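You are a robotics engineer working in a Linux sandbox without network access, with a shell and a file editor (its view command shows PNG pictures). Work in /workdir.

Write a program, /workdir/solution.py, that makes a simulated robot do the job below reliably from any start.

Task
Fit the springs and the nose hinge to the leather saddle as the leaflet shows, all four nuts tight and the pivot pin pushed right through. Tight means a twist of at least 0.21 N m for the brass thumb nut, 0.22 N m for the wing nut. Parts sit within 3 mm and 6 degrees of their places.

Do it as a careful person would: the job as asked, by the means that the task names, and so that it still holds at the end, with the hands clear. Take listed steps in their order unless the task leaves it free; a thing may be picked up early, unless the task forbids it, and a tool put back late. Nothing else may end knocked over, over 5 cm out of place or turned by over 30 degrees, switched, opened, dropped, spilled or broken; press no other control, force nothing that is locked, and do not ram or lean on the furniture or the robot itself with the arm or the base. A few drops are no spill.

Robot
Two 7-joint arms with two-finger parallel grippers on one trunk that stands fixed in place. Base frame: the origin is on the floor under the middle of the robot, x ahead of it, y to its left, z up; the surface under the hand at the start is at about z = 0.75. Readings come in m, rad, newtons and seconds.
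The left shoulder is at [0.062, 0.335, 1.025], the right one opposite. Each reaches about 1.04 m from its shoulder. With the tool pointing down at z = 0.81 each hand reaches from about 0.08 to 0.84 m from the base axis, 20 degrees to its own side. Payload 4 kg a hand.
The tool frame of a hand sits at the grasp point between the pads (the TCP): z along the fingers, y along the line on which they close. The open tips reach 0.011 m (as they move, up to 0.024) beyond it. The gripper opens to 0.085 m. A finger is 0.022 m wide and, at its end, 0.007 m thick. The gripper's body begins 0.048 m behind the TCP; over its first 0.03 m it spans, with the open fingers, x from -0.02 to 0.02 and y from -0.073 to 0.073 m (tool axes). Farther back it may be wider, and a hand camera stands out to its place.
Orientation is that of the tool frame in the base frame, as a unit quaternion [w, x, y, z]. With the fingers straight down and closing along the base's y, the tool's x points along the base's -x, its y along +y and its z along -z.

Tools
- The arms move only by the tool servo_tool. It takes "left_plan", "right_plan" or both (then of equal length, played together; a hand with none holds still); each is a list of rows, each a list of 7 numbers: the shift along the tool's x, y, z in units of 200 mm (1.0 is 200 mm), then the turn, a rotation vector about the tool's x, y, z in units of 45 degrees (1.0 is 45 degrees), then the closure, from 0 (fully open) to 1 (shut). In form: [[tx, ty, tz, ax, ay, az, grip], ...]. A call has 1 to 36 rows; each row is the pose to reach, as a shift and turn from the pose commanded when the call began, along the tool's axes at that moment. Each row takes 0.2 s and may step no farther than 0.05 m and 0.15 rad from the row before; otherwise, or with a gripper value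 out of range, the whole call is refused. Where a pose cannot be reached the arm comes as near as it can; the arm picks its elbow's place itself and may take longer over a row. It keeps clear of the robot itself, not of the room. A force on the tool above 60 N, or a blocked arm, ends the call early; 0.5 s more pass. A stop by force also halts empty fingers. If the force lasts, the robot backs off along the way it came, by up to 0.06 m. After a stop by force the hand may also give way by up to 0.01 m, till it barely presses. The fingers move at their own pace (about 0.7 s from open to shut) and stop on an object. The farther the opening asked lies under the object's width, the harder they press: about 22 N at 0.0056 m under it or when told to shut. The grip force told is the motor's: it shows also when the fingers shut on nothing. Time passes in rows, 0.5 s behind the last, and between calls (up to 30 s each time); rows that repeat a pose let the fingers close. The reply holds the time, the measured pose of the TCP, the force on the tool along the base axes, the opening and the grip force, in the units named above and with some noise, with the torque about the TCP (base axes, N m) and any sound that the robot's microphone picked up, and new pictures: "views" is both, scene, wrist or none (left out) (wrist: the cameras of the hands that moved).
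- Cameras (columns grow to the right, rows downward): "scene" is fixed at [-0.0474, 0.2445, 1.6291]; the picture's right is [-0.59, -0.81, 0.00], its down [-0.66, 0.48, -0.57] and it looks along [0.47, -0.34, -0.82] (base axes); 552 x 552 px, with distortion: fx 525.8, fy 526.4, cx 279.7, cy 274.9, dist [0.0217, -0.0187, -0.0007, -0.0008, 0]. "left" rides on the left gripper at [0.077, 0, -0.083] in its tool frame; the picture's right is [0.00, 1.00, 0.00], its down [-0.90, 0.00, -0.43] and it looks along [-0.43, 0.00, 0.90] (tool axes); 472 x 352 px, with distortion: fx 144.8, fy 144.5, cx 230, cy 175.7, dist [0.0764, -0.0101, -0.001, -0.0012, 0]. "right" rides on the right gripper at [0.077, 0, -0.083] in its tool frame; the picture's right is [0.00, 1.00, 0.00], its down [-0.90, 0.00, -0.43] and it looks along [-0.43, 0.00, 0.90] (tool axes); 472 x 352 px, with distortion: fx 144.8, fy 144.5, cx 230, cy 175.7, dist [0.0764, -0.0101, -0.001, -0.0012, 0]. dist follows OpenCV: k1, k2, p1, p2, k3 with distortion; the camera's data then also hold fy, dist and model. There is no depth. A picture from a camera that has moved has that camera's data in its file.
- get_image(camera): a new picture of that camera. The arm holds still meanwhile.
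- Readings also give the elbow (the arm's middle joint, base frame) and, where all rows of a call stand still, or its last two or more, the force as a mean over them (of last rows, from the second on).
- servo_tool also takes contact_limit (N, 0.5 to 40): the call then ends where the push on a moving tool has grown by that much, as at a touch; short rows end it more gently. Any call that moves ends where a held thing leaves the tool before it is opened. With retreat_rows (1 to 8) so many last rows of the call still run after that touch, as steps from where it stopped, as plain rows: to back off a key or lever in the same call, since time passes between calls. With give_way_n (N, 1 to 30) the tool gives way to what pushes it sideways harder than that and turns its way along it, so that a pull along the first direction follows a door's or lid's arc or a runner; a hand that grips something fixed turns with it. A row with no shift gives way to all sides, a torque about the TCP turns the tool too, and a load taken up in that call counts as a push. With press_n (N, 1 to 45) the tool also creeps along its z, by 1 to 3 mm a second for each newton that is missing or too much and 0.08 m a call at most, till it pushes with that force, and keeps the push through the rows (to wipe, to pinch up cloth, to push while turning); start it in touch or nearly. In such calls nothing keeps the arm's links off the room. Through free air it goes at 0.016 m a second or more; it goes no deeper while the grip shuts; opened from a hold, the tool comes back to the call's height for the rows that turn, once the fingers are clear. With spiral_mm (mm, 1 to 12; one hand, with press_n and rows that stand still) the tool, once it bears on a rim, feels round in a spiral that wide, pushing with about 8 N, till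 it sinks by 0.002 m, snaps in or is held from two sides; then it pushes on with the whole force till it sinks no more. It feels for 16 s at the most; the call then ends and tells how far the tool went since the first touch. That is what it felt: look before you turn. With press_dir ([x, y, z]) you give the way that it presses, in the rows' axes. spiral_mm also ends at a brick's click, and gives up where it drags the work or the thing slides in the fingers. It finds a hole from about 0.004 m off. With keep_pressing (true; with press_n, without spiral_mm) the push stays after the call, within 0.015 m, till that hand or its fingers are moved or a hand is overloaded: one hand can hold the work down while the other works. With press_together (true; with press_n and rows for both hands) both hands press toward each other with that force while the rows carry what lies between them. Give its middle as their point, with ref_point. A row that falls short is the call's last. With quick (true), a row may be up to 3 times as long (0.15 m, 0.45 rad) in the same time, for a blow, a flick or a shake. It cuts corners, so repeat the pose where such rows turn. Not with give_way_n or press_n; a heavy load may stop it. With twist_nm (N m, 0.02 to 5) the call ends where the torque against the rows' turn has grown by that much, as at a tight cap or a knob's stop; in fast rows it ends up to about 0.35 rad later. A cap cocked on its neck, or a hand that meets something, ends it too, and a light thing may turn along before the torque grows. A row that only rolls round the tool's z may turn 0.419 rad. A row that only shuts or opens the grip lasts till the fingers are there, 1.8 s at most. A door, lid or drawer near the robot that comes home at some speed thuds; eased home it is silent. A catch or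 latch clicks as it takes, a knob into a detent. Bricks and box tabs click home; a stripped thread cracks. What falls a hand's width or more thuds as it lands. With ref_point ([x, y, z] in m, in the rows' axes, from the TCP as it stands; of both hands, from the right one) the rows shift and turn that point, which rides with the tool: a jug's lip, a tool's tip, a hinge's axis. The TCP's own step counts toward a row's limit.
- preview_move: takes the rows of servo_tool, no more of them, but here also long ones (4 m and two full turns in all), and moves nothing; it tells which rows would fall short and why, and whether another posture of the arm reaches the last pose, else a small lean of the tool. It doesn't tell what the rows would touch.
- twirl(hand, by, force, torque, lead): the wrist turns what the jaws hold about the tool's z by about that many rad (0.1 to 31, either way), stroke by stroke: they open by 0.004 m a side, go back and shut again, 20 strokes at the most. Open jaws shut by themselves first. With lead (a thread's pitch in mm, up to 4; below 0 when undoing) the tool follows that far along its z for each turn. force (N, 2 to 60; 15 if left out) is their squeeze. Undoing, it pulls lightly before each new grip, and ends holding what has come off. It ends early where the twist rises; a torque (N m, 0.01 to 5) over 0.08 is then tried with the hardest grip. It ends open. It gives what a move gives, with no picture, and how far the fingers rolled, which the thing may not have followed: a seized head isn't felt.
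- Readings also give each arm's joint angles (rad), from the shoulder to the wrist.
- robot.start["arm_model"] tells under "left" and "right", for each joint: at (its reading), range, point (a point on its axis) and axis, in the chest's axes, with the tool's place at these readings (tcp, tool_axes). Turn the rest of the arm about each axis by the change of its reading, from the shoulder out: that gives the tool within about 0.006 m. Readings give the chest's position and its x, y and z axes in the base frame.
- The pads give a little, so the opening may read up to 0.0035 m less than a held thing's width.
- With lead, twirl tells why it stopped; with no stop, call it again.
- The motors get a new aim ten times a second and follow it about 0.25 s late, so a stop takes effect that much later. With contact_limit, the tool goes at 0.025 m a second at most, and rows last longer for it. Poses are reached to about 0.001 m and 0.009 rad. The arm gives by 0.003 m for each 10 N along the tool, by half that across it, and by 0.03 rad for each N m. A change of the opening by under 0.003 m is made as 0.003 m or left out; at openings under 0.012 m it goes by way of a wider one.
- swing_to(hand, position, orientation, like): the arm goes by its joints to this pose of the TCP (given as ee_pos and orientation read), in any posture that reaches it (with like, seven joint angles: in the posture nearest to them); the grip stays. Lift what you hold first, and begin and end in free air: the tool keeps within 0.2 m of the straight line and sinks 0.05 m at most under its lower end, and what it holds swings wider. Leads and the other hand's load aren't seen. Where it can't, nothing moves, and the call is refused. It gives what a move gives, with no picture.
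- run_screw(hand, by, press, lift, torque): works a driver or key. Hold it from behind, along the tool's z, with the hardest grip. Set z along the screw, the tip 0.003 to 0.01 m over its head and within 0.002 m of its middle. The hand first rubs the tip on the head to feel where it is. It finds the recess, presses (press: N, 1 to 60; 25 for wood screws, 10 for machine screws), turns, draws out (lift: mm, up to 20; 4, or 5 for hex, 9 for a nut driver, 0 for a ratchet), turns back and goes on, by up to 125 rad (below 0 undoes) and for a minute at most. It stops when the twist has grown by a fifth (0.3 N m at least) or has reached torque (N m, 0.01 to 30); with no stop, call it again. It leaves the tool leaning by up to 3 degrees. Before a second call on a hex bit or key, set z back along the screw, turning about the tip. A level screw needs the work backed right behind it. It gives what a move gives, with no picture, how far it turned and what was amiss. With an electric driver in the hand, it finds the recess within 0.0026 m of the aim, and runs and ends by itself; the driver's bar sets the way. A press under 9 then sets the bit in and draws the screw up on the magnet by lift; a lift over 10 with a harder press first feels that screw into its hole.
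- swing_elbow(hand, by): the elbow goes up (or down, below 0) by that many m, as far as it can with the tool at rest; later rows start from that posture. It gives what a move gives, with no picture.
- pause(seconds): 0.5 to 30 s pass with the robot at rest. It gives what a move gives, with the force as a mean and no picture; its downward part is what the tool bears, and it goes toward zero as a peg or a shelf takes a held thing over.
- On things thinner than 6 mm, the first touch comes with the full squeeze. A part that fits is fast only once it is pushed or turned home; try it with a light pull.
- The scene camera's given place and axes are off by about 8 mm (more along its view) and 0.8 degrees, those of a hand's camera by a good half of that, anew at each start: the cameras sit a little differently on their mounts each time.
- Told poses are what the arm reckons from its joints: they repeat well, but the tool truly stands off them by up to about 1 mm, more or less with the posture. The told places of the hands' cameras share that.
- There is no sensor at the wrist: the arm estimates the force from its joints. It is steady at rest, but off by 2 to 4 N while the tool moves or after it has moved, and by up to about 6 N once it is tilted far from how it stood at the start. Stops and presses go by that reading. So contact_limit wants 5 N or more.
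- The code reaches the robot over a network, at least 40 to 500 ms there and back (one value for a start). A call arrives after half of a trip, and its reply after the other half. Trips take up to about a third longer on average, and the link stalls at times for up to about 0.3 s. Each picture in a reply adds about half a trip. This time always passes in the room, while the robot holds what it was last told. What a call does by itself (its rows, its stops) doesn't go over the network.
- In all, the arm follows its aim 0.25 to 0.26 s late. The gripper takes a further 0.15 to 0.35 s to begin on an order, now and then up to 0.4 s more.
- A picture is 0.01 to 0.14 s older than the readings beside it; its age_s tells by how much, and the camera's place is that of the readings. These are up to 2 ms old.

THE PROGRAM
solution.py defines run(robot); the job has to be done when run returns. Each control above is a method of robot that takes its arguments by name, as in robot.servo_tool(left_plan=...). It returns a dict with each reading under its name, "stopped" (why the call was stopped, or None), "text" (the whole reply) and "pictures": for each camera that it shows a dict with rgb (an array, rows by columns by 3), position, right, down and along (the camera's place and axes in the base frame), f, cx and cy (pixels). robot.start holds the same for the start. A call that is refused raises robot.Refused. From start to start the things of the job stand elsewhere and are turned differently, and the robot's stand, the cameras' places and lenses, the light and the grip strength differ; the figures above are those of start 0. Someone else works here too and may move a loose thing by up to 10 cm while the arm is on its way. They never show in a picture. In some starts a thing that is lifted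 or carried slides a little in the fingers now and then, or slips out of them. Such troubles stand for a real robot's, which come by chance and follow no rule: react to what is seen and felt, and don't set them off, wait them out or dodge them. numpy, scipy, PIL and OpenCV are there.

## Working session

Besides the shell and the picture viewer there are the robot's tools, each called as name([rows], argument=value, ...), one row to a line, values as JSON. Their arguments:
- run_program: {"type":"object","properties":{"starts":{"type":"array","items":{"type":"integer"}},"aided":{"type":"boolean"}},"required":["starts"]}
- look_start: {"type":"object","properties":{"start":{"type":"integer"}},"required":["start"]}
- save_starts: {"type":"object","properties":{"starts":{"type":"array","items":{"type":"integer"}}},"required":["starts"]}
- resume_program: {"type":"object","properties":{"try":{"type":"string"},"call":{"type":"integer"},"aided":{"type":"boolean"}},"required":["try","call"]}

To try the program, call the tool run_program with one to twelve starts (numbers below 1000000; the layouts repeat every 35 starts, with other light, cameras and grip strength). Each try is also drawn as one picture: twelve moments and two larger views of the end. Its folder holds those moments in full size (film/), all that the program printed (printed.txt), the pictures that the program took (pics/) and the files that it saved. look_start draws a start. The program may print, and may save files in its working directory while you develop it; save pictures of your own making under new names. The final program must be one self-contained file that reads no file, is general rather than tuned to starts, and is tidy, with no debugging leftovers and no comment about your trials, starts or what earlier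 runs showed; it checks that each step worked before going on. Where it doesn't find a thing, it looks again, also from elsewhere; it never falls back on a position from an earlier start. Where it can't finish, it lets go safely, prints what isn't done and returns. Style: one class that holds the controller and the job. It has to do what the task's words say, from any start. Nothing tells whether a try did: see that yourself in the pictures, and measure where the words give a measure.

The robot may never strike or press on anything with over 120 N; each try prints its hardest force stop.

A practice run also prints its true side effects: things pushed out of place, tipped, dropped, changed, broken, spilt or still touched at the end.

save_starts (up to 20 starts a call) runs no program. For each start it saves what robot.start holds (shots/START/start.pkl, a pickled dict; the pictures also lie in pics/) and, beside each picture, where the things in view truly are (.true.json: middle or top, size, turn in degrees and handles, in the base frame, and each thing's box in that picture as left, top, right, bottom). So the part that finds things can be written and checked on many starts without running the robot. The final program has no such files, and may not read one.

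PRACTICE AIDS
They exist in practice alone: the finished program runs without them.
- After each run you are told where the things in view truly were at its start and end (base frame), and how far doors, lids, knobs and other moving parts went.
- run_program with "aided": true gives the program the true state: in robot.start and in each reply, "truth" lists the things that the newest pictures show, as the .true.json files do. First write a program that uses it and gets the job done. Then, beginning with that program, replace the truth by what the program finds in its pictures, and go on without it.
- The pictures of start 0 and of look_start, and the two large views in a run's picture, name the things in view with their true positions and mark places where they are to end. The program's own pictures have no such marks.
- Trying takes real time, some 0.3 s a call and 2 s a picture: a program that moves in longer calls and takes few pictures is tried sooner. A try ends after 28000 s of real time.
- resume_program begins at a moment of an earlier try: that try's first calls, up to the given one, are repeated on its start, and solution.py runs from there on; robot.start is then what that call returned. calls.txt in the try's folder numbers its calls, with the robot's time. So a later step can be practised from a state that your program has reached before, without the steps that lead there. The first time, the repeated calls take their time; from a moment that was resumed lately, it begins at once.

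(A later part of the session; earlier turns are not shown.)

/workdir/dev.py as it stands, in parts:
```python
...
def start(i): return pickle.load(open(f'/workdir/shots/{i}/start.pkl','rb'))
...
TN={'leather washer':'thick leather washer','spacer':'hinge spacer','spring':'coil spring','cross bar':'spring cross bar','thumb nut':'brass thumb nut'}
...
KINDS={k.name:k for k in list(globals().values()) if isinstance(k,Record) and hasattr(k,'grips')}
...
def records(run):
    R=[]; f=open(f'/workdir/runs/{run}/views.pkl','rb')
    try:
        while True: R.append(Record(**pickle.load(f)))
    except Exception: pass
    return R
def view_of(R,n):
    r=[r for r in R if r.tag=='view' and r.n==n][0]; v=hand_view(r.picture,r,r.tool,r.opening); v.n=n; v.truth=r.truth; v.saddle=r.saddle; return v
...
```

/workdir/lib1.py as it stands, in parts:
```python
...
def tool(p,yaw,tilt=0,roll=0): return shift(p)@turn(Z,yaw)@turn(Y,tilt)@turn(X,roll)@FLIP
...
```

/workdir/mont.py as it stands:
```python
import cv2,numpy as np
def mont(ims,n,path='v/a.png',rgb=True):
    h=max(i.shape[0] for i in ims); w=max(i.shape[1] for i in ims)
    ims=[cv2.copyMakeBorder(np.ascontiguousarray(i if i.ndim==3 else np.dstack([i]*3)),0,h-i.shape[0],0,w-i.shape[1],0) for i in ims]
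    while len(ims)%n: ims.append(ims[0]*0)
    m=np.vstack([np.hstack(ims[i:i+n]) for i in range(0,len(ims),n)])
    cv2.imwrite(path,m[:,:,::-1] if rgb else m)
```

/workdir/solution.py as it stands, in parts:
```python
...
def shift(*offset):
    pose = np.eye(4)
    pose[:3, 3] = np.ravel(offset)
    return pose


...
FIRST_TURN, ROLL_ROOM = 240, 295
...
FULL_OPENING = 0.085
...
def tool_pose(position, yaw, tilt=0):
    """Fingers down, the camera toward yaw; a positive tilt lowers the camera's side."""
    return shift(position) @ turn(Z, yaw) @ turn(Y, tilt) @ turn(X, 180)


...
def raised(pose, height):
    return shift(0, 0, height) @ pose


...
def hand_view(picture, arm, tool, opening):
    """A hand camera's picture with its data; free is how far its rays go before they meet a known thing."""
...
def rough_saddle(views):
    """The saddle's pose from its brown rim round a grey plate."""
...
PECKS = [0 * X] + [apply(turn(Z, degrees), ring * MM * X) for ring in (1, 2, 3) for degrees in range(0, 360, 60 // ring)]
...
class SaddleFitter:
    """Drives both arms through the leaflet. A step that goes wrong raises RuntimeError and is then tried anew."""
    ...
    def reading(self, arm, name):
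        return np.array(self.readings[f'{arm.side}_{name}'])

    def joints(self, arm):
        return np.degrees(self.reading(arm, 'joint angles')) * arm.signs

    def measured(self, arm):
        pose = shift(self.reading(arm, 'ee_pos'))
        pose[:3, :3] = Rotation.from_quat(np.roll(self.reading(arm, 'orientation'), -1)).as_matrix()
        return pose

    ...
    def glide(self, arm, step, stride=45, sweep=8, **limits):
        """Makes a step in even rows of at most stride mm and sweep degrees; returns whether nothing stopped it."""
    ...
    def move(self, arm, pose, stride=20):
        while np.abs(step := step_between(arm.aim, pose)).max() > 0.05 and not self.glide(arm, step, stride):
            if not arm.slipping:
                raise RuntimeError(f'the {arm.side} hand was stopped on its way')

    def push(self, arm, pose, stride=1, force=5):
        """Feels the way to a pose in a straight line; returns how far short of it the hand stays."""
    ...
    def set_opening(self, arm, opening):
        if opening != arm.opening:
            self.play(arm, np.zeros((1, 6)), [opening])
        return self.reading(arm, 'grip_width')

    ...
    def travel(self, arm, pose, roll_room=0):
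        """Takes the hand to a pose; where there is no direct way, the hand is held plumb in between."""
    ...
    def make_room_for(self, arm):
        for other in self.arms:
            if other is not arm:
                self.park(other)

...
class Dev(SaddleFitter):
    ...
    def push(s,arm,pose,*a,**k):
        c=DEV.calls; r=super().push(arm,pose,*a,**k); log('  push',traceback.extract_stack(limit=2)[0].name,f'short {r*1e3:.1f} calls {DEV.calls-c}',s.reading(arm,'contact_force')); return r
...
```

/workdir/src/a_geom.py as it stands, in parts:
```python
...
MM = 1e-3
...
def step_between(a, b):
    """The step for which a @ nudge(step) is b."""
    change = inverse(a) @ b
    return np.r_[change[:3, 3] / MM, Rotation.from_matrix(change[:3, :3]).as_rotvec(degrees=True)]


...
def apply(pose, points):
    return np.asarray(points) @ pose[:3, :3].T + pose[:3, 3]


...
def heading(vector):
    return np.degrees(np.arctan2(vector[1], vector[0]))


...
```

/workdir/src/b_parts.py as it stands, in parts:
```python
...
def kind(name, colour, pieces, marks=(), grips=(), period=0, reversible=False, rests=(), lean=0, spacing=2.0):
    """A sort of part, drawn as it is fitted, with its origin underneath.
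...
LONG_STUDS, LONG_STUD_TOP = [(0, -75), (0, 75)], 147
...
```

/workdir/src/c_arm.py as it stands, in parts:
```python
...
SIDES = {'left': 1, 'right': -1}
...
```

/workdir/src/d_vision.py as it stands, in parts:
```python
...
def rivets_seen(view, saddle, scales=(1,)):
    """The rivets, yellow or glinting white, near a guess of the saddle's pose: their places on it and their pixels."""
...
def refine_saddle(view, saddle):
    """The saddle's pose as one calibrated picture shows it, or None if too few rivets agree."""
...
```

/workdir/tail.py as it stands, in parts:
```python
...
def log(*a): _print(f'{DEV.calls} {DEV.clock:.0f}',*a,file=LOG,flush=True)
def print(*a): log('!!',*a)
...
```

```bash
cd /workdir; for d in runs/041_*; do echo "== $d"; awk '/SEAT/{s=$4} (s==16||s==17||s==5||s==6){ if(/held/)h=$4; if(/inhand/){ih=$0; sub(/.*inhand/,"",ih)}; if(/saddle/){sd=$0; sub(/.*saddle/,"",sd)}; if(/plan/){pl=$6}; if(/start_nut/){n++; k=s; H=h; I=ih; S=sd; P=pl} } !/start_nut/{ if(n){print k,P,"pecks",n,"w",H,I,S; n=0} }' $d/log.txt | tr -s ' '; done
```

```text
== runs/041_start70
5 right pecks 2 w 16.8 [ 0.1 1.3 -0.4 0. ] pic 54 [ 1.1 0.5 -0. ]
6 right pecks 2 w 16.8 [-0.1 1.5 -0.6 0.4] pic 64 [-0.3 0.1 -0.5]
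16 right pecks 2 w 28.1 [-1.1 1. 1.4 2. ] pic 197 [-0.7 -0.4 -0. ]
17 left pecks 38 w 27.1 [-2.4 1.1 1.7 1.3] pic 202 [ 0.1 0.8 -0. ]
17 left pecks 2 w 27.1 [-2.8 1.2 1.6 0.1] pic 208 [ 0.4 -0. -0. ]
== runs/041_start71
5 right pecks 2 w 16.8 [-0.2 1.8 -0.4 0.2] pic 54 [-0.9 1. -0.1]
6 right pecks 2 w 16.8 [ 0.6 1.5 -0.1 0.1] pic 69 [ 0.1 0.1 -0.3]
16 right pecks 2 w 27.6 [-0.8 0.5 0.5 3.6] pic 147 [ 0.4 -0.2 0. ]
17 left pecks 2 w 27.2 [-1. 1.3 2. 1.3] pic 152 [-0.1 0. -0. ]
== runs/041_start73
5 right pecks 2 w 16.7 [-0.2 -0.2 -0.1 2.8] pic 54 [0.5 1.2 0. ]
6 right pecks 2 w 16.7 [ 0.4 -0.5 0.2 2.6] pic 64 [-0.8 -0.3 -0.2]
16 right pecks 15 w 27.7 [-2.3 -0.4 1.3 0.2] pic 134 [-0.4 -0.1 -0. ]
17 left pecks 38 w 28.1 [ 0.2 -1. 1.5 1.3] pic 139 [0.5 0.2 0.1]
17 left pecks 6 w 27.7 [ 0.2 -0.6 2.2 1.7] pic 145 [-0.1 -0.3 -0.1]
== runs/041_start75
5 right pecks 2 w 16.7 [-0.7 -0.6 -0.3 0.3] pic 57 [-0.7 1.1 0.1]
6 right pecks 2 w 16.7 [-0.7 -0.5 -0.2 0.7] pic 67 [0.6 0.2 0.1]
16 right pecks 2 w 28.1 [-0.7 -0.2 1.4 0.8] pic 140 [0.1 0.1 0. ]
17 left pecks 2 w 28.1 [-0.5 -0.5 1.2 2.1] pic 145 [-0.4 0.2 -0. ]
== runs/041_start77
5 right pecks 2 w 16.8 [-2. -0.9 0.1 1.8] pic 58 [0.6 0.3 0. ]
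6 right pecks 38 w 16.8 [ 0.7 -0.3 -0.2 0.4] pic 68 [0.2 0.1 0.2]
6 right pecks 2 w 16.8 [-0.3 0.3 -0.2 1.5] pic 74 [-0.3 -0. -0.1]
16 right pecks 2 w 27.9 [-2.6 -0.5 0.9 1.2] pic 159 [ 0.5 -0. -0.1]
== runs/041_start78
5 right pecks 2 w 16.8 [0.4 0.9 0.1 0.2] pic 49 [ 0.3 0.3 -0. ]
6 right pecks 2 w 16.8 [ 0.1 0.3 -0.3 1.2] pic 54 [-0.4 0. -0.3]
16 right pecks 2 w 28.1 [-0. 0.6 1.5 1.3] pic 124 [ 0.1 -0. 0. ]
17 right pecks 2 w 27.6 [0.7 0.6 1.6 1.2] pic 134 [-0.1 -0.3 -0.1]
== runs/041_start79
5 right pecks 2 w 16.8 [-0.7 1. 0.1 0.5] pic 53 [ 0.6 -0.1 0.1]
6 right pecks 2 w 16.8 [-0.7 0.7 -0.3 1.2] pic 63 [-0.4 0.5 -0.3]
16 right pecks 30 w 27.9 [-0.6 0.5 1.2 0.7] pic 140 [ 1. 0.2 -0. ]
16 right pecks 2 w 27.9 [-0.6 -0.1 1.7 2.6] pic 146 [-0.2 -0.1 -0. ]
17 left pecks 2 w 27.9 [0.5 1.2 1.6 2.6] pic 151 [-0.5 -0.8 -0.1]
== runs/041_start80
== runs/041_start81
5 right pecks 2 w 16.8 [-0.6 -0.8 -0.2 0.1] pic 49 [0. 0.4 0. ]
6 right pecks 2 w 16.8 [-0.6 -0.5 -0.6 1.4] pic 54 [ 0.3 -0. -0.2]
16 left pecks 6 w 28.0 [-2.2 -0.1 1.6 0.4] pic 121 [0.8 0.2 0.1]
17 left pecks 5 w 27.6 [-1.3 -0.4 1.4 0.8] pic 126 [-1.2 -0.5 -0.2]
== runs/041_start82
5 right pecks 2 w 16.6 [-0.9 0.4 -0.1 2. ] pic 49 [-0.3 0.9 -0. ]
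6 right pecks 2 w 16.6 [-0.9 1. -0.1 1.9] pic 69 [ 0.1 0.1 -0.2]
16 right pecks 2 w 28.1 [-2.2 0.8 0.5 1.2] pic 146 [-0. -0.1 -0. ]
17 left pecks 2 w 26.6 [-0.3 0.2 0.8 0.9] pic 156 [0.5 0.3 0.2]
== runs/041_start83
5 right pecks 2 w 16.8 [ 0.5 -0.4 -0.3 2.4] pic 66 [0.2 0.8 0. ]
6 right pecks 2 w 16.8 [-0.6 0.1 -1. 1.6] pic 76 [-0.3 0.2 0. ]
16 right pecks 2 w 28.0 [-0.5 -0.1 1.5 2.4] pic 157 [-0. 0.5 -0.1]
== runs/041_start85
5 right pecks 2 w 16.8 [-0.9 -0.8 0.4 0.7] pic 60 [ 0.1 -0.1 -0.1]
6 right pecks 2 w 16.8 [-0.3 -1. -0.2 1.1] pic 70 [-0.3 0.1 0.3]
16 right pecks 2 w 27.6 [-0.9 -1.1 1.7 0.8] pic 159 [-0.1 -0.2 -0. ]
17 left pecks 2 w 28.0 [-0.4 -0.7 1.8 0. ] pic 164 [-0.4 -0.6 -0.2]
```

```bash
cd /workdir; cat src/d_vision.py | sed -n '150,504p'
```

```text
    """How a camera renders the grey of the saddle's plate."""
    points = apply(saddle, level_grid(-0.06, 0.04, -0.04, 0.04, PLATE_TOP, 4 * MM))
    grey = np.median(np.vstack([colour[shown] for colour, shown in (colours_at(view, points) for view in views)]), 0)
    return grey / grey.mean()


def refine_saddle(view, saddle):
    """The saddle's pose as one calibrated picture shows it, or None if too few rivets agree."""
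    places, pixels = rivets_seen(view, saddle)
    if len(places) < 6:
        return None

    def errors(x):
        return (project(view, apply(raised(slid(saddle, x), x[3] * MM), places)) - pixels).ravel()

    x = np.zeros(4)
    for noise in (10, 1, 0.2):
        x = least_squares(lambda x: np.r_[softened(errors(x) / noise), x[3] / 0.3], x).x
    return slid(saddle, x) if (np.abs(errors(x)).reshape(-1, 2).max(1) < 0.8).sum() >= 6 else None


# ---------------------------------------------------------------- fitting models to pictures

def inner_points(part_kind, count):
    skin = part_kind.body.skin
    return skin[np.linspace(0, len(skin) - 1, count).astype(int)] * 0.9 + part_kind.middle * 0.1


def colour_share(part_kind, pose, views):
    """How much of what the pictures show in a part's place has the part's colour."""
    points = apply(pose, inner_points(part_kind, 100))[None]
    matches = np.concatenate([sample(view.classes, pixels)[is_shown(view, points, pixels), part_kind.colour]
                              for view in views for pixels in [project(view, points)]])
    return matches.sum() / (len(matches) + 1) / 100


def edges_near(view, pixels, normals, reach):
    """How far along each normal the picture has an edge, and how clear that edge is (0 to 1)."""
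    steps = np.arange(-reach - 1, reach + 1.01, 0.5)
    across = pixels[:, None] + normals[:, None] * steps[:, None]
    along = normals[:, None, ::-1] * [0.5, -0.5]
    ahead, behind = (sample(view.smooth, across + side * along, cv2.INTER_CUBIC) for side in (1, -1))
    profile = (ahead + behind) / 2
    rise = np.linalg.norm(profile[:, 2:] - profile[:, :-2], axis=2)
    peak = (rise[:, 1:-1] >= rise[:, :-2]) & (rise[:, 1:-1] > rise[:, 2:])
    clarity = peak * rise[:, 1:-1] ** 2 / (rise[:, 1:-1] ** 2 + 3 * ((ahead - behind)[:, 2:-2] ** 2).sum(2) + 100)
    best = (clarity * rise[:, 1:-1] ** 0.3 * np.exp(-1.4 * (steps[2:-2] / reach) ** 2)).argmax(1)
    each = np.arange(len(best))
    before, at, after = (rise[each, best + k] for k in range(3))
    offsets = steps[best + 2] + np.clip(0.25 * (before - after) / np.minimum(before - 2 * at + after, -1e-6), -0.25, 0.25)
    return offsets, clarity[each, best]


def edge_offsets(part_kind, pose, view, index, reach):
    """Per edge sample: its miss in pixels, the edge's clarity, its length, and how the miss changes with the pose."""
    points = apply(pose, part_kind.body.points[index])
    probes = project(view, points[:, None] + np.vstack([0 * X, X, Y, Z]) * 0.1 * MM)
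    shown = is_shown(view, points, probes[:, 0])
    slopes = (probes[:, 1:] - probes[:, :1]) * 10
    runs = np.einsum('nk,nkj->nj', part_kind.body.runs[index] @ pose[:3, :3].T / MM, slopes)
    normals = unit(runs)[:, ::-1] * [1, -1]
    pull = np.einsum('nkj,nj->nk', slopes, normals)
    levers = np.radians(points - apply(pose, part_kind.middle)) / MM
    misses, clarity = edges_near(view, probes[:, 0], normals, reach)
    lengths = np.linalg.norm(runs, axis=1) * (0.8 * shown + 0.2 * in_picture(view, probes[:, 0]))
    return np.c_[misses, clarity * shown, lengths, np.linalg.norm(levers[:, :2], axis=1), pull, np.cross(levers, pull)]


def fit(part_kind, pose, views, slack, reaches=(3, 2.5, 2, 1.5, 1.5), axes=np.eye(3), by_glint=None):
    """A part, moved from a guessed pose until its edges lie on those of the pictures.

    Slack is how far it is expected to shift (mm) along the axes and to turn about them.
    Its support, from 0 to 1, is the share of its edges, of all directions, that the pictures bear out.
    A lying spacer mirrors the table, so that often only its glint is seen.
    """
    if by_glint is None and part_kind is SPACER and abs(pose[2, 2]) < 0.7:
        return max((fit(part_kind, pose, views, slack, reaches, axes, way) for way in (False, True)), key=score_of)
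    moved = np.zeros(6)
    spread = np.kron(np.eye(2), axes) / slack
    stiffness = spread @ spread.T
    for count, reach in enumerate([*reaches, 1.5]):
        if count % 3 == 0:
            up = pose[2, :3] if by_glint else None
            seen = [visible_edges(part_kind.body, apply(inverse(pose), view.pose[:3, 3]), up) for view in views]
        found = np.vstack([edge_offsets(part_kind, pose, view, index, reach) for view, index in zip(views, seen)])
        (misses, clarity, lengths, levers), rates = found[:, :4].T, found[:, 4:]
        if count < len(reaches):
            weighted = rates.T * clarity * np.minimum(lengths / 2, 1) / ((0.25 * reach) ** 2 + misses ** 2)
            step = np.linalg.solve(weighted @ rates + stiffness, weighted @ misses - stiffness @ moved)
            moved += step
            middle = apply(pose, part_kind.middle)
            pose = shift(middle) @ nudge(step) @ shift(-middle) @ pose
    ways = np.radians(np.arange(0, 180, 30))
    shares = np.c_[unit(rates[:, :2]) @ [np.cos(ways), np.sin(ways)], levers / levers.max()] ** 4 * lengths[:, None]
    supports = (clarity * np.exp(-2 * misses ** 2)) @ shares / (shares.sum(0) + 5)
    support = np.sqrt(supports.min() * supports.mean())
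    return Record(kind=part_kind, pose=pose, support=support,
                  score=support * min(1, 0.4 + (0.7 if part_kind in (BLOCK, WASHER) else 1.5) * colour_share(part_kind, pose, views)))


def score_of(part):
    return part.score


def best_spin(part_kind, pose, views, slack):
    """A fit that is tried at several turns where the part's winding shows them."""
    spins = range(0, 360, 90) if part_kind is SPRING else [0]
    return max((fit(part_kind, pose @ turn(Z, spin), views, slack) for spin in spins), key=score_of)


def middle_of(part):
    return apply(part.pose, part.kind.middle)


def foot_of(part):
    return apply(part.pose, part.kind.corners)[:, 2].min()


# ---------------------------------------------------------------- searching the table

LAYER = 4.5 * MM
WIDE_FIT = (4, 4, 4, 10, 10, 10), (5, 4, 3, 2.5, 2, 1.5)


def edge_volume(views, bounds, layers, level=TABLE, cell=2 * MM):
    """How well the pictures agree on a level edge, for eight directions, and on each colour, in layers over a surface."""
    grid = level_grid(*bounds, level, cell)
    votes = np.zeros((8 + len(COLOURS), layers, *grid.shape[:2]), np.int8)
    for layer in range(layers):
        field, tint, weights = 0, 0, 0.02
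        for view in views:
            points = grid + layer * LAYER * Z
            pixels = project(view, points)
            flat, shown = sample(view.smooth, pixels), is_shown(view, points, pixels)
            slope = cv2.Sobel(flat, -1, 1, 0, scale=1 / 8) + 1j * cv2.Sobel(flat, -1, 0, 1, scale=1 / 8)
            weight = np.float32(shown * unit(view.pose[:3, 3] - points)[..., 2] ** 6)
            field += weight * (slope ** 2).sum(2) / ((np.abs(slope) ** 2).sum(2) + 100)
            tint += weight[..., None] * sample(view.classes, pixels)
            weights += weight
        votes[:8, layer] = [-100 * (field * np.exp(-0.25j * np.pi * k)).real / weights for k in range(8)]
        votes[8:, layer] = tint.transpose(2, 0, 1) / weights
    return Record(grid=grid, cell=cell, open=np.ones(grid.shape[:2], np.uint8), votes=votes[:8], tints=votes[8:])


def guesses(part_kind, volume, count, variants=2):
    """The poses at which a part's edges, as seen from above, gather the most votes."""
    layers, rows, columns = volume.votes[0].shape
    votes = [each.ravel() for each in [*volume.votes, volume.tints[part_kind.colour]]]
    poses, ceiling = [], (layers - 5.6) * LAYER
    for rest in part_kind.rests:
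        rest = rest @ shift(-part_kind.middle)
        rest = raised(rest, -apply(rest, part_kind.corners)[:, 2].min())
        index = visible_edges(part_kind.body, apply(inverse(rest), 0.5 * Z))
        points, runs = apply(rest, part_kind.body.points[index]), part_kind.body.runs[index] @ rest[:3, :3].T
        reached = np.cumsum(np.linalg.norm(runs[:, :2], axis=1) * (points[:, 2] < ceiling))
        chosen = np.searchsorted(reached, (np.arange(60) + 0.5) / 60 * reached[-1])
        inner = apply(rest, inner_points(part_kind, 24))
        points, runs = np.vstack([points[chosen], inner[inner[:, 2] < ceiling]]), runs[chosen]
        period = part_kind.period if abs(rest[2, 2]) > 0.999 else 360
        if part_kind.reversible and abs(rest[2, 2]) < 0.001:
            period = 180
        yaws = np.arange(0, period or 1, np.clip(np.degrees(4 * MM / part_kind.radius), 2, 15))
        peaks = []
        for yaw in yaws:
            cells = np.round(apply(turn(Z, yaw), points) / [volume.cell, volume.cell, LAYER]).astype(int)
            total = np.zeros((6, rows, columns), np.int16)
            ways = np.round((heading(runs.T) + yaw) / 22.5).astype(int) % 8
            for offset, way in itertools.zip_longest(cells @ [1, columns, rows * columns], ways, fillvalue=8):
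                shifted = votes[way][max(offset, 0):offset + total.size]
                total.ravel()[max(-offset, 0):][:len(shifted)] += shifted
            top = total.max(0) * volume.open
            spots = np.argwhere((top == cv2.dilate(top, np.ones((5, 5)))) & (top > top.max() // 2))
            peaks += [(top[row, column], yaw, volume.grid[row, column] + total[:, row, column].argmax() * LAYER * Z)
                      for row, column in spots[np.argsort(-top[tuple(spots.T)])[:count]]]
        kept = []
        for _, yaw, place in sorted(peaks, key=lambda peak: -peak[0]):
            rivals = [other for other, there in kept if np.linalg.norm((place - there)[:2]) < 0.5 * part_kind.radius]
            if len(kept) < count and len(rivals) < variants and all(abs(wrap(yaw - other)) > 25 for other in rivals):
                kept.append((yaw, place))
        poses += [shift(place) @ turn(Z, yaw) @ rest for yaw, place in kept]
    return poses


def best_views(views, point, count=4):
    showing = [view for view in views if is_shown(view, point, project(view, point))]
    showing.sort(key=lambda view: np.linalg.norm(view.pose[:3, 3] - point))
    return [view for view in showing if view.side == showing[0].side][:count]


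def candidates(part_kind, volume, views, count):
    """Distinct places where the pictures may show a part, the likeliest first."""
    parts = []
    for pose in guesses(part_kind, volume, count):
        near = best_views(views, apply(pose, part_kind.middle)) or views
        if part_kind.grips:
            parts.append(fit(part_kind, pose, near, (4, 4, 4, 6, 6, 8)))
        else:
            parts.append(fit(part_kind, raised(pose, TABLE - pose[2, 3]), near, (9, 9, 1, 0.2, 0.2, 3), (9, 6, 4, 3, 2, 1.5)))
    return parts


def overlap(part, other):
    """Whether two parts would take up the same room."""
    if np.linalg.norm(middle_of(part) - middle_of(other)) > part.kind.radius + other.kind.radius:
        return False
    outlines = [cv2.convexHull(np.float32(apply(each.pose, each.kind.corners)[:, :2] / MM)) for each in (part, other)]
    return cv2.intersectConvexConvex(*outlines)[0] > 0.6 * min(cv2.contourArea(outline) for outline in outlines)


def choose(parts, wanted, taken=()):
    """The best supported of the candidate parts, one for each of the wanted kinds."""
    wanted, chosen = list(wanted), []
    for part in sorted(parts, key=lambda part: -part.score * (0.55 if part.kind is SPACER else 1)):
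        if part.score > 0.2 and part.kind in wanted and not any(overlap(part, other) for other in [*taken, *chosen]):
            wanted.remove(part.kind)
            chosen.append(part)
    return chosen


def close_off(volume, things, and_floor):
    """Takes out of the search the votes that known things, and the floor beside the table, account for."""
    grey = (cv2.blur(np.float32(volume.tints[0, 0]), (5, 5)) > 50) & and_floor
    taken = cv2.dilate(cv2.erode(np.uint8(grey), np.ones((31, 31))), np.ones((41, 41)))
    borders = np.zeros_like(taken)
    for thing in things:
        for piece in thing.kind.body.pieces:
            if apply(thing.pose, piece)[:, 2].max() < volume.grid[0, 0, 2] + MM:
                continue
            outline = cv2.convexHull(np.int32((apply(thing.pose, piece) - volume.grid[0, 0])[:, :2] / volume.cell + 0.5))
            if thing.kind is BOARD:
                cv2.polylines(borders, [outline], True, 1)
            else:
                cv2.fillConvexPoly(taken, outline, 1)
    volume.open &= 1 - taken
    volume.tints[:, :, taken > 0] = 0
    for votes in volume.votes:
        votes[:, cv2.dilate(taken | borders, np.ones((5, 5))) > 0] //= 3


def search(views, bounds, wanted, known, level=TABLE):
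    """Finds one thing for each of the wanted kinds within bounds, large ones first."""
    found = []
    for stage in ((LEAFLET, BOARD), (BAR, HINGE, SPRING), (BLOCK, CUP, WASHER, PIN, THUMB_NUT, WING_NUT, SPACER)):
        missing = [each for each in wanted if each in stage]
        if not missing:
            continue
        known_parts = [thing for thing in known + found if thing.kind is not BOARD]
        masked = [masking(view, known_parts) for view in views]
        volume = edge_volume(masked, bounds, 21 if SPRING in missing else 16, level)
        for count in (6, 20):
            close_off(volume, known + found, LEAFLET not in stage and level == TABLE)
            parts = [part for each in stage if each in missing
                     for part in candidates(each, volume, masked, count + 4 * missing.count(each))]
            for part in parts:
                part.score *= 0.6 if part.kind not in PROPPED and hover_gap(part, known + found) > 9 * MM else 1
            for part in choose(parts, missing, [thing for thing in known + found if thing.kind.grips]):
                missing.remove(part.kind)
                found.append(part)
    return found


def around(point, reach):
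    return point[0] - reach, point[0] + reach, point[1] - reach, point[1] + reach


def search_all(views, bounds, wanted, known, on_saddle=True):
    """Finds the wanted kinds within bounds, on the table or on the saddle's plate."""
    found = search(views, bounds, wanted, known)
    parts = [each for each in wanted if each.grips]
    if on_saddle:
        saddle = next(thing for thing in known if thing.kind is SADDLE)
        found += [each for each in search(views, around(middle_of(saddle), 0.16), parts, known, TABLE + PLATE_TOP)
                  if surface_under(middle_of(each)[None], [saddle])[0] > TABLE]
    return [each for each in found if not each.kind.grips] + choose(found, parts)


def surface_under(points, things, inset=0):
    """The height of the table, board or saddle plate under each point."""
    heights = np.full(len(points), TABLE)
    for thing in things:
        if thing.kind in (BOARD, SADDLE):
            local = apply(inverse(thing.pose), points) * [1, 1, 0]
            for piece, faces in zip(thing.kind.body.pieces[:3], thing.kind.body.planes):
                walls = faces[np.abs(faces[:, 2]) < 0.5]
                heights[(local @ walls[:, :3].T + walls[:, 3]).max(1) < -inset] = TABLE + piece[:, 2].max()
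    return heights


def hover_gap(part, things):
    corners = apply(part.pose, part.kind.corners)
    return (corners[:, 2] - surface_under(corners, [thing for thing in things
                                                    if thing.kind is BOARD or corners[:, 2].min() > TABLE + 0.03], 2 * MM)).min()


def unrolled(pose):
    """The pose spun about its own z so that its y lies level."""
    return pose @ turn(Z, np.degrees(np.arctan(pose[2, 1] / pose[2, 0])) if abs(pose[2, 0]) > 1e-6 else 0)


def levelled(part):
    """The part's pose with the axis that is nearest to upright made exactly so."""
    pose = part.pose if part.kind.period else unrolled(part.pose)
    axis = pose[:3, np.abs(pose[2, :3]).argmax()]
    axis = axis * np.sign(axis[2])
    return shift(middle_of(part)) @ turn(unit(np.cross(axis, Z)), angle_between(axis, Z)) @ shift(-middle_of(part)) @ pose


def pinpoint(part, views, others):
    """The exact pose of a part near its known place, from close views."""
    def likelihood(each):
        gap, level = hover_gap(each, others), np.allclose(levelled(each)[:3, 2], each.pose[:3, 2], atol=1e-3)
        afloat = 0.9 if part.kind in PROPPED else 0.7
        return (each.score * (0.7 if gap < -4 * MM else afloat if gap > 3 * MM else 1)
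                * (1 if level else 0.68 if part.kind in (SPRING, SPACER) else 0.86)
                * (1 if each.pose[2, 2] > 0.9 else 0.93 if each.pose[2, 2] > -0.7 else 0.8))

    def at_rest(each):
        rest = Record(kind=part.kind, pose=levelled(each))
        gap = hover_gap(rest, others)
        grounded = abs(gap) < (6 if part.kind in (SPRING, SPACER) else 3) * MM
        return best_spin(part.kind, raised(rest.pose, -gap * grounded), views, (3, 3, 0.001 if grounded else 3, 0.001, 0.001, 8))

    middle = middle_of(part)
    floor = TABLE + PLATE_TOP if foot_of(part) > TABLE + 0.035 else TABLE
    volume = edge_volume(views, around(middle, part.kind.radius + 0.025), 21, floor, 1.5 * MM)
    volume.open[np.linalg.norm((volume.grid - middle)[..., :2], axis=2) > 0.025] = 0
    fits = [fit(part.kind, pose, views, *WIDE_FIT) for pose in [part.pose] + guesses(part.kind, volume, 4, 4)]
    best = max(fits, key=likelihood)
    centre = shift(middle_of(best))
    fits += [fit(part.kind, centre @ turn(Z, flip) @ turn(axis, degrees) @ inverse(centre) @ best.pose, views, *WIDE_FIT)
             for flip in (0, 180) for axis in best.pose[:3, :3].T for degrees in (22, -22)]
    fits = [best_spin(part.kind, each.pose, views, (3, 3, 3, 8, 8, 8)) for each in sorted(fits, key=likelihood)[-5:]]
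    return max(fits + [at_rest(each) for each in fits], key=likelihood)


def has_moved(part, view):
    """Whether one more picture speaks against a part's known place."""
    still = fit(part.kind, part.pose, [view], [0.2] * 6, (1.5, 1.5))
    seen = fit(part.kind, part.pose, [view], (3, 3, 0.05, 0.05, 0.05, 3), (5, 4, 3, 2, 1.5))
    return still.score < max(0.12, 0.5 * seen.score)


def part_in_hand(part_kind, pose, view):
    """The pose of a held part, which may have slid or turned between the pads; None if it is not made out."""
    fits = [fit(part_kind, raised(pose, -drop * MM), [view], (2, 1, 1, 0.3, 2, 0.3), axes=view.tool[:3, :3]) for drop in (0, 3, 6)]
    seen = max(fits, key=lambda each: each.score * (1.3 if each is fits[0] else 1))
    return seen.pose if seen.score > 0.2 else None


def find_rails(views, boards):
    """The rails and the cradle that one of the boards carries."""
    return max((fit(RAILS, board.pose @ turn(Z, yaw), best_views(views, middle_of(board)) or views, [0.3] * 6, (2,))
                for board in boards for yaw in (0, 180)), key=lambda rails: rails.support)
```

```bash
cd /workdir; cat > /tmp/r2.py <<'E'
exec(open('/workdir/dev.py').read())
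import re
for d in sorted(glob.glob('runs/041_*')):
    run=d[5:]; R=records(run); V={r.n:r for r in R if r.tag=='view'}
    L=open(d+'/log.txt').read().split('\n'); pe={}; pic=None
    for l in L:
        if 'inhand' in l: pic=int(l.split()[-1])
        if 'start_nut' in l: pe[pic]=pe.get(pic,0)+1
    for r in R:
        if r.tag=='inhand' and r.kind in('thumb nut','wing nut') and r.pics[0] in pe:
            v=V[r.pics[0]]; k=KINDS[r.kind]; g=apply(r.guess,k.middle)
            T=[t for t in v.truth if t['name']==TN.get(r.kind,r.kind)]
            if not T: continue
            t=min(T,key=lambda t:np.linalg.norm(t['centre']-g))
            if np.linalg.norm(t['centre']-g)>.02: continue
            est=(apply(r.pose,k.middle)-g)@r.tool[:3,:3]*1e3 if r.pose is not None else np.zeros(3)
            tr=(t['centre']-g)@r.tool[:3,:3]*1e3
            print(run[-2:],r.kind[:5],v.side[0],r.pics[0],'pecks',pe[r.pics[0]],'est',est.round(1),'true',tr.round(1),'tilt',t.get('tilt'),'yaw %.0f'%heading(r.tool[:,0]),'diff(base)',(r.tool[:3,:3]@(est-tr)).round(1), 'esttilt',step_between(r.guess,r.pose)[3:].round(1))
E
python /tmp/r2.py
```

```text
70 wing  r 54 pecks 2 est [ 0.1  1.3 -0.4] true [-0.   0.6 -0.4] tilt 0 yaw 135 diff(base) [ 0.4  0.5 -0. ] esttilt [-0.   0.   0.1]
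70 wing  r 64 pecks 2 est [-0.1  1.5 -0.6] true [-0.5  0.1 -0.9] tilt 0 yaw 150 diff(base) [ 0.4  1.4 -0.3] esttilt [-0.4 -0.   0.1]
70 thumb r 197 pecks 2 est [-1.1  1.   1.4] true [ 0.3 -0.2 -0.6] tilt 0 yaw 149 diff(base) [ 1.8  0.3 -2. ] esttilt [-0. -2. -0.]
70 thumb l 202 pecks 38 est [-2.4  1.1  1.7] true [-0.1 -0.9 -0.6] tilt 1 yaw 119 diff(base) [ 2.8 -1.  -2.3] esttilt [ 0.  -1.3 -0. ]
70 thumb l 208 pecks 2 est [-2.8  1.2  1.6] true [-1.7 -0.3  0.4] tilt 0 yaw 89 diff(base) [ 1.5 -1.1 -1.2] esttilt [-0.   0.1 -0. ]
71 thumb r 147 pecks 2 est [-0.8  0.5  0.5] true [-0.2 -0.6  0.2] tilt 0 yaw 149 diff(base) [ 1.1  0.6 -0.3] esttilt [-0.   3.6  0. ]
71 thumb l 152 pecks 2 est [-1.   1.3  2. ] true [-0.6 -1.1  0.3] tilt 0 yaw 104 diff(base) [ 2.4  0.2 -1.7] esttilt [-0.  -1.3 -0. ]
73 thumb r 134 pecks 15 est [-2.3 -0.4  1.3] true [-1.2 -0.6 -0.9] tilt 0 yaw 180 diff(base) [ 1.1  0.2 -2.2] esttilt [0.  0.2 0. ]
73 thumb l 139 pecks 38 est [ 0.2 -1.   1.5] true [ 1.3  0.2 -0.4] tilt 0 yaw 90 diff(base) [-1.2 -1.1 -1.9] esttilt [-0.  -1.3 -0. ]
73 thumb l 145 pecks 6 est [ 0.2 -0.6  2.2] true [1.4 0.5 0.5] tilt 1 yaw 90 diff(base) [-1.1 -1.1 -1.7] esttilt [ 0.  -1.7 -0. ]
75 thumb r 140 pecks 2 est [-0.7 -0.2  1.4] true [ 1.9 -0.2 -0.3] tilt 0 yaw 150 diff(base) [ 2.2 -1.3 -1.7] esttilt [ 0.  -0.8 -0. ]
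75 thumb l 145 pecks 2 est [-0.5 -0.5  1.2] true [-0.3 -0.5  0.3] tilt 1 yaw 135 diff(base) [ 0.1 -0.1 -0.9] esttilt [ 0.  -2.1  0. ]
77 thumb r 159 pecks 2 est [-2.6 -0.5  0.9] true [-0.   0.7 -1. ] tilt 0 yaw 180 diff(base) [ 2.6 -1.2 -2. ] esttilt [ 0.1  1.2 -0. ]
78 wing  r 54 pecks 2 est [ 0.1  0.3 -0.3] true [-1.  -0.4 -0.6] tilt 0 yaw 150 diff(base) [-0.6  1.1 -0.3] esttilt [-1.2  0.  -0.2]
78 thumb r 124 pecks 2 est [-0.   0.6  1.5] true [ 0.7  0.2 -0.3] tilt 0 yaw 179 diff(base) [ 0.7  0.4 -1.8] esttilt [ 0.  -1.3  0. ]
78 thumb r 134 pecks 2 est [0.7 0.6 1.6] true [ 1.  -0.4  0.1] tilt 0 yaw -165 diff(base) [ 0.1  1.  -1.5] esttilt [-0.  -1.2 -0. ]
79 thumb r 140 pecks 30 est [-0.6  0.5  1.2] true [ 0.3  0.5 -0.6] tilt 0 yaw -166 diff(base) [ 0.9  0.3 -1.8] esttilt [ 0.   0.7 -0. ]
79 thumb r 146 pecks 2 est [-0.6 -0.1  1.7] true [ 0.9  0.2 -0.5] tilt 0 yaw 149 diff(base) [ 1.1 -1.  -2.2] esttilt [-0.1 -2.6 -0. ]
79 thumb l 151 pecks 2 est [0.5 1.2 1.6] true [1.4 0.2 1. ] tilt 0 yaw 135 diff(base) [ 1.3  0.  -0.6] esttilt [-0.  -2.6  0. ]
81 thumb l 121 pecks 6 est [-2.2 -0.1  1.6] true [-0.8  1.7 -0.9] tilt 0 yaw 119 diff(base) [-0.8 -2.1 -2.5] esttilt [ 0.1 -0.4 -0. ]
81 thumb l 126 pecks 5 est [-1.3 -0.4  1.4] true [ 0.6  0.7 -0.9] tilt 1 yaw 105 diff(base) [-0.6 -2.1 -2.3] esttilt [-0.  -0.8 -0. ]
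82 thumb r 146 pecks 2 est [-2.2  0.8  0.5] true [-1.3 -0.5 -0.1] tilt 0 yaw -166 diff(base) [ 0.5  1.5 -0.6] esttilt [ 0.  -1.2 -0. ]
82 thumb l 156 pecks 2 est [-0.3  0.2  0.8] true [ 1.4  0.1 -1. ] tilt 1 yaw 135 diff(base) [ 1.3 -1.2 -1.8] esttilt [-0.  -0.9 -0. ]
83 thumb r 157 pecks 2 est [-0.5 -0.1  1.5] true [-0.5 -0.8  0.7] tilt 0 yaw 180 diff(base) [-0.   0.7 -0.8] esttilt [ 0.  -2.4  0. ]
85 thumb r 159 pecks 2 est [-0.9 -1.1  1.7] true [ 1.1  0.4 -0.2] tilt 0 yaw 150 diff(base) [ 1.  -2.3 -1.9] esttilt [-0.  -0.8  0. ]
85 thumb l 164 pecks 2 est [-0.4 -0.7  1.8] true [ 0.6 -0.4 -0.4] tilt 0 yaw 135 diff(base) [ 0.5 -1.  -2.2] esttilt [-0. -0.  0.]
```

```bash
cd /workdir; cat > /tmp/r3.py <<'E'
exec(open('/workdir/dev.py').read())
for d in sorted(glob.glob('runs/041_*')):
    run=d[5:]; R=records(run); V={r.n:r for r in R if r.tag=='view'}
    L=open(d+'/log.txt').read().split('\n'); pe={}; pic=None
    for l in L:
        if 'inhand' in l: pic=int(l.split()[-1])
        if 'start_nut' in l: pe[pic]=pe.get(pic,0)+1
    for r in R:
        if r.tag=='inhand' and r.kind in('thumb nut',) and r.pics[0] in pe:
            v=V[r.pics[0]]; k=KINDS[r.kind]; g=apply(r.guess,k.middle)
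            t=min([t for t in v.truth if t['name']==TN.get(r.kind,r.kind)],key=lambda t:np.linalg.norm(t['centre']-g))
            view=view_of(R,v.n); sad=refine_saddle(view,v.saddle)
            stud=min((apply(sad,np.r_[s,0]*MM) for s in LONG_STUDS),key=lambda s:np.linalg.norm((s-g)[:2]))
            p0=(t['centre']+stud-apply(r.pose,k.middle))[:2]
            ref={x['name'][-6:]:((p0-x['centre'][:2])*1e3).round(1) for x in v.truth if x is not t and np.linalg.norm(x['centre'][:2]-stud[:2])<.01}
            print(run[-2:],v.side[0],r.pics[0],'pecks',pe[r.pics[0]],'span %.0f'%(np.linalg.norm(r.tool[:3,3]+.31*Z-[.062,.335*SIDES[v.side],1.025])*1e3),'riv',len(rivets_seen(view,v.saddle)[0]),*[f'{a}{b}' for a,b in ref.items()])
    if run[-2:]=='70': print([ (x['name'],x.keys()) for x in v.truth][:2], {x['name'] for x in v.truth})
E
python /tmp/r3.py | cut -c1-400
```

```text
70 r 197 pecks 2 span 547 riv 12 ng cup[-1.3  0.2] washer[-1.3  0.2] spring[-2.3  1.2]
70 l 202 pecks 38 span 691 riv 17 spring[-2.5  1. ] ng cup[-1.5  1. ] washer[-1.5  1. ]
70 l 208 pecks 2 span 691 riv 17 spring[-0.7  1.1] ng cup[0.3 1.1] washer[0.3 1.1]
[('coil spring', dict_keys(['name', 'centre', 'size', 'yaw', 'tilt', 'foot_top_z'])), ('spring cup', dict_keys(['name', 'centre', 'size', 'yaw', 'tilt', 'foot_top_z']))] {'thick leather washer', 'nose hinge', 'spring cup', 'brass thumb nut', 'spring cross bar', 'pivot block', 'coil spring', 'hinge spacer', 'pivot pin'}
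71 r 147 pecks 2 span 632 riv 13 spring[-1.   0.1] ng cup[-1.   0.1] washer[-0.   0.1]
71 l 152 pecks 2 span 651 riv 15 spring[-0.1  1. ] ng cup[-0.1 -0. ] washer[-1.1  1. ]
73 r 134 pecks 15 span 600 riv 14 spring[-1.9  0.1] washer[-1.9 -0.9] ng cup[-1.9 -0.9]
73 l 139 pecks 38 span 696 riv 14 ng cup[-0.2  1.5] spring[0.8 1.5] washer[-0.2  2.5]
73 l 145 pecks 6 span 697 riv 15 ng cup[-0.2  1.1] spring[0.8 1.1] washer[-0.2  2.1]
75 r 140 pecks 2 span 617 riv 11 spring[-2.1  0.4] washer[-0.1  0.4] ng cup[-1.1  0.4]
75 l 145 pecks 2 span 673 riv 19 ng cup[-0.2 -0.8] spring[-1.2 -0.8] washer[-1.2 -0.8]
77 r 159 pecks 2 span 707 riv 12 spring[-2.6  0.3] ng cup[-2.6 -0.7] washer[-1.6 -0.7]
78 r 124 pecks 2 span 646 riv 13 spring[-1.8 -0.4] ng cup[-1.8  0.6] washer[-1.8  0.6]
78 r 134 pecks 2 span 696 riv 12 spring[-1.1 -1.3] ng cup[-1.1 -0.3] washer[-1.1 -1.3]
79 r 140 pecks 30 span 631 riv 16 spring[-1.4 -0.4] washer[-1.4 -0.4] ng cup[-1.4 -0.4]
79 r 146 pecks 2 span 632 riv 10 spring[-1.9  0.9] washer[-1.9  0.9] ng cup[-1.9  0.9]
79 l 151 pecks 2 span 651 riv 17 ng cup[-0.3  0.3] spring[-0.3  1.3] washer[-0.3  0.3]
81 l 121 pecks 6 span 722 riv 12 spring[-0.9  0.6] ng cup[-0.9  1.6] washer[-0.9  1.6]
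81 l 126 pecks 5 span 633 riv 17 spring[-1.9  1.1] ng cup[-1.9  1.1] washer[-1.9  0.1]
82 r 146 pecks 2 span 573 riv 16 spring[ 0.8 -1.4] washer[-0.2 -0.4] ng cup[-0.2 -1.4]
82 l 156 pecks 2 span 635 riv 16 ng cup[-1.  -0.8] spring[-2.   0.2] washer[-1.   0.2]
83 r 157 pecks 2 span 720 riv 13 spring[-1.1  0.1] washer[-1.1 -0.9] ng cup[-1.1  0.1]
85 r 159 pecks 2 span 615 riv 11 spring[-0.6  0.1] washer[-1.6  0.1] ng cup[-0.6  0.1]
85 l 164 pecks 2 span 672 riv 17 ng cup[-1.1  1.1] spring[-1.1  2.1] washer[-1.1  0.1]
```

```bash
cd /workdir; cat > /tmp/exp1.py <<'E'

np.set_printoptions(suppress=True, linewidth=200, precision=2)
def run(robot):
    F=SaddleFitter(robot)
    views=[hand_view(robot.start['pictures'][a.side],a,a.aim,FULL_OPENING) for a in F.arms]
    S=rough_saddle(views)
    for a in F.arms: a.saddle=S
    for a,yaw,y in ((F.arms[0],119,30),(F.arms[1],-166,-30)):
        F.make_room_for(a)
        p=tool_pose(apply(S,np.array([-20,y,46+24.4])*MM),yaw)
        F.travel(a,raised(p,.12),ROLL_ROOM); F.set_opening(a,0)
        p=tool_pose(apply(S,np.array([0,75*np.sign(y),147+24.4])*MM),yaw)
        F.move(a,raised(a.aim,.01)); F.move(a,raised(p,.015))
        h=F.push(a,raised(p,-.015))-.015; p=raised(p,h); print(a.side,h,F.readings['stopped'])
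        for k,o in enumerate(PECKS[:14]):
            F.move(a,shift(o+.004*Z)@p,5); d0=step_between(a.aim,F.measured(a))
            s=F.push(a,shift(o-.007*Z)@p); d1=step_between(a.aim,F.measured(a))
            if k==0: print(F.readings['stopped'])
            F.move(a,shift(o+.004*Z)@p,5)
            if k%2==0: print(k,f'{s*1e3:.1f}',d0,d1)
        F.move(a,raised(a.aim,.05))
    a=F.arms[1]
    def at(span): return tool_pose(a.shoulder+[np.sqrt(span**2-.25**2)*np.cos(.9),-np.sqrt(span**2-.25**2)*np.sin(.9),.25-a.hand],150)
    F.travel(a,at(.7),ROLL_ROOM)
    for span in (.72,.726,.729,.731,.733,.735):
        F.move(a,at(span),2); print(span,step_between(a.aim,F.measured(a)),F.joints(a)[3],F.reading(a,'contact_force'))
        F.glide(a,[0,0,0,0,0,120],sweep=23); print('  ',step_between(a.aim,F.measured(a))); F.glide(a,[0,0,0,0,0,-120],sweep=23)
E
cat src/*.py /tmp/exp1.py > solution.py
```

```text
(no output)
```

run_program(starts=[70], aided=true)

```text
start 70: the program crashed; ended at 232 s after 132 calls; force stops 0; side effects: none; picture: runs/042_start70/film.png
truly, at the start (base frame, m): coil spring middle [0.655, 0.037, 0.769], turned -90.0 degrees; spring cup middle [0.761, 0.066, 0.757], turned -172.0 degrees; thick leather washer middle [0.44, 0.12, 0.77], turned -90.0 degrees; coil spring middle [0.565, 0.114, 0.794], turned 123.0 degrees; spring cup middle [0.299, 0.14, 0.757], turned 141.0 degrees; thick leather washer middle [0.44, 0.055, 0.77], turned -90.0 degrees; spring cross bar middle [0.473, -0.56, 0.783], turned -11.0 degrees; thick leather washer middle [0.375, 0.12, 0.77], turned -90.0 degrees; hinge spacer middle [0.511, 0.128, 0.765], turned 155.0 degrees; thick leather washer middle [0.375, 0.055, 0.77],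 turned -90.0 degrees; hinge spacer middle [0.726, 0.149, 0.755], turned 16.0 degrees; nose hinge middle [0.493, -0.477, 0.782], turned -86.0 degrees; pivot block middle [0.622, -0.35, 0.787], turned -1.0 degrees; pivot pin middle [0.623, -0.413, 0.78], turned -86.0 degrees; brass thumb nut middle [0.575, 0.197, 0.767], turned -90.0 degrees; brass thumb nut middle [0.507, 0.197, 0.767], turned -90.0 degrees
truly, at the end (base frame, m): coil spring middle [0.655, 0.037, 0.769], turned -90.0 degrees; spring cup middle [0.761, 0.066, 0.757], turned -172.0 degrees; thick leather washer middle [0.44, 0.12, 0.77], turned -90.0 degrees; coil spring middle [0.565, 0.114, 0.794], turned 123.0 degrees; spring cup middle [0.299, 0.14, 0.757], turned 141.0 degrees; thick leather washer middle [0.44, 0.055, 0.77], turned -90.0 degrees; spring cross bar middle [0.473, -0.56, 0.783], turned -11.0 degrees; thick leather washer middle [0.375, 0.12, 0.77], turned -90.0 degrees; hinge spacer middle [0.511, 0.128, 0.765], turned 155.0 degrees; thick leather washer middle [0.375, 0.055, 0.77], turned -90.0 degrees; hinge spacer middle [0.726, 0.149, 0.755], turned 16.0 degrees; nose hinge middle [0.493, -0.477, 0.782], turned -86.0 degrees; pivot block middle [0.622, -0.35, 0.787], turned -1.0 degrees; pivot pin middle [0.623, -0.413, 0.78], turned -86.0 degrees; brass thumb nut middle [0.575, 0.197, 0.767], turned -90.0 degrees; brass thumb nut middle [0.507, 0.197, 0.767], turned -90.0 degrees
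   -0.04  0.16  0.18]
4 6.0 [-0.03 -0.12  0.2  -0.04  0.16  0.18] [ 0.08 -0.74  0.   -0.04  0.16  0.18]
6 7.1 [-0.12  0.17  0.3  -0.04  0.16  0.18] [-0.02 -0.    0.   -0.04  0.16  0.18]
8 7.0 [-0.07 -0.06  0.5   0.   -0.    0.18] [ 0.24 -0.01  0.   -0.04  0.16  0.18]
10 7.0 [-0.29  0.54  0.3  -0.04  0.16  0.18] [ 0.16  0.56  0.   -0.04  0.16  0.18]
12 6.6 [ 0.04 -0.05  0.   -0.04  0.16  0.18] [ 0.34  0.24  0.   -0.04  0.16  0.18]
right 0.0003999999999999698 stopped in row 5 (right hand): the force on the tool changed by as much as was asked; the commanded pose now lies on the row's line, as far along as the tool got
stopped in row 4 (right hand): the force on the tool changed by as much as was asked; the commanded pose now lies on the row's line, as far along as the tool got
0 6.8 [0.25 0.26 0.1  0.23 0.03 0.11] [-0.13  0.16  0.    0.23  0.03  0.11]
2 7.1 [ 0.2   0.07 -0.5   0.23  0.03  0.11] [-0.51  0.    0.    0.23  0.03  0.11]
4 7.2 [0.38 0.18 0.3  0.23 0.03 0.11] [-0.21  0.04  0.    0.23  0.03  0.11]
6 7.2 [-0.66  0.2   0.    0.23  0.03  0.11] [-0.44  0.15  0.    0.23  0.03  0.11]
8 7.2 [ 0.07 -0.51  0.    0.23  0.03  0.11] [-0.2  -0.27  0.    0.23  0.03  0.11]
10 7.0 [-0.11  0.06 -0.3   0.23  0.03  0.11] [-0.38  0.31  0.    0.23  0.03  0.22]
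12 7.1 [0.03 0.2  0.   0.23 0.03 0.11] [-0.41  0.3   0.    0.23  0.03  0.11]
Traceback (most recent call last):
  File "solution.py", line 1985, in run
    F.move(a,at(span),2); print(span,step_between(a.aim,F.measured(a)),F.joints(a)[3],F.reading(a,'contact_force'))
    ~~~~~~^^^^^^^^^^^^^^
  File "solution.py", line 1376, in move
    while np.abs(step := step_between(arm.aim, pose)).max() > 0.05 and not self.glide(arm, step, stride):
                                                                           ~~~~~~~~~~^^^^^^^^^^^^^^^^^^^
  File "solution.py", line 1371, in glide
    if not self.play(arm, steps, [arm.opening] * len(steps), **limits):
           ~~~~~~~~~^^^^^^^^^^^^^^^^^^^^^^^^^^^^^^^^^^^^^^^^^^^^^^^^^^
  File "solution.py", line 1358, in play
    arrived = self.take_in(arm, reply, begin @ nudge(steps[-1]))
  File "solution.py", line 1350, in take_in
    raise RuntimeError(f'the {arm.side} hand did not get where it was sent')
RuntimeError: the right hand did not get where it was sent
```

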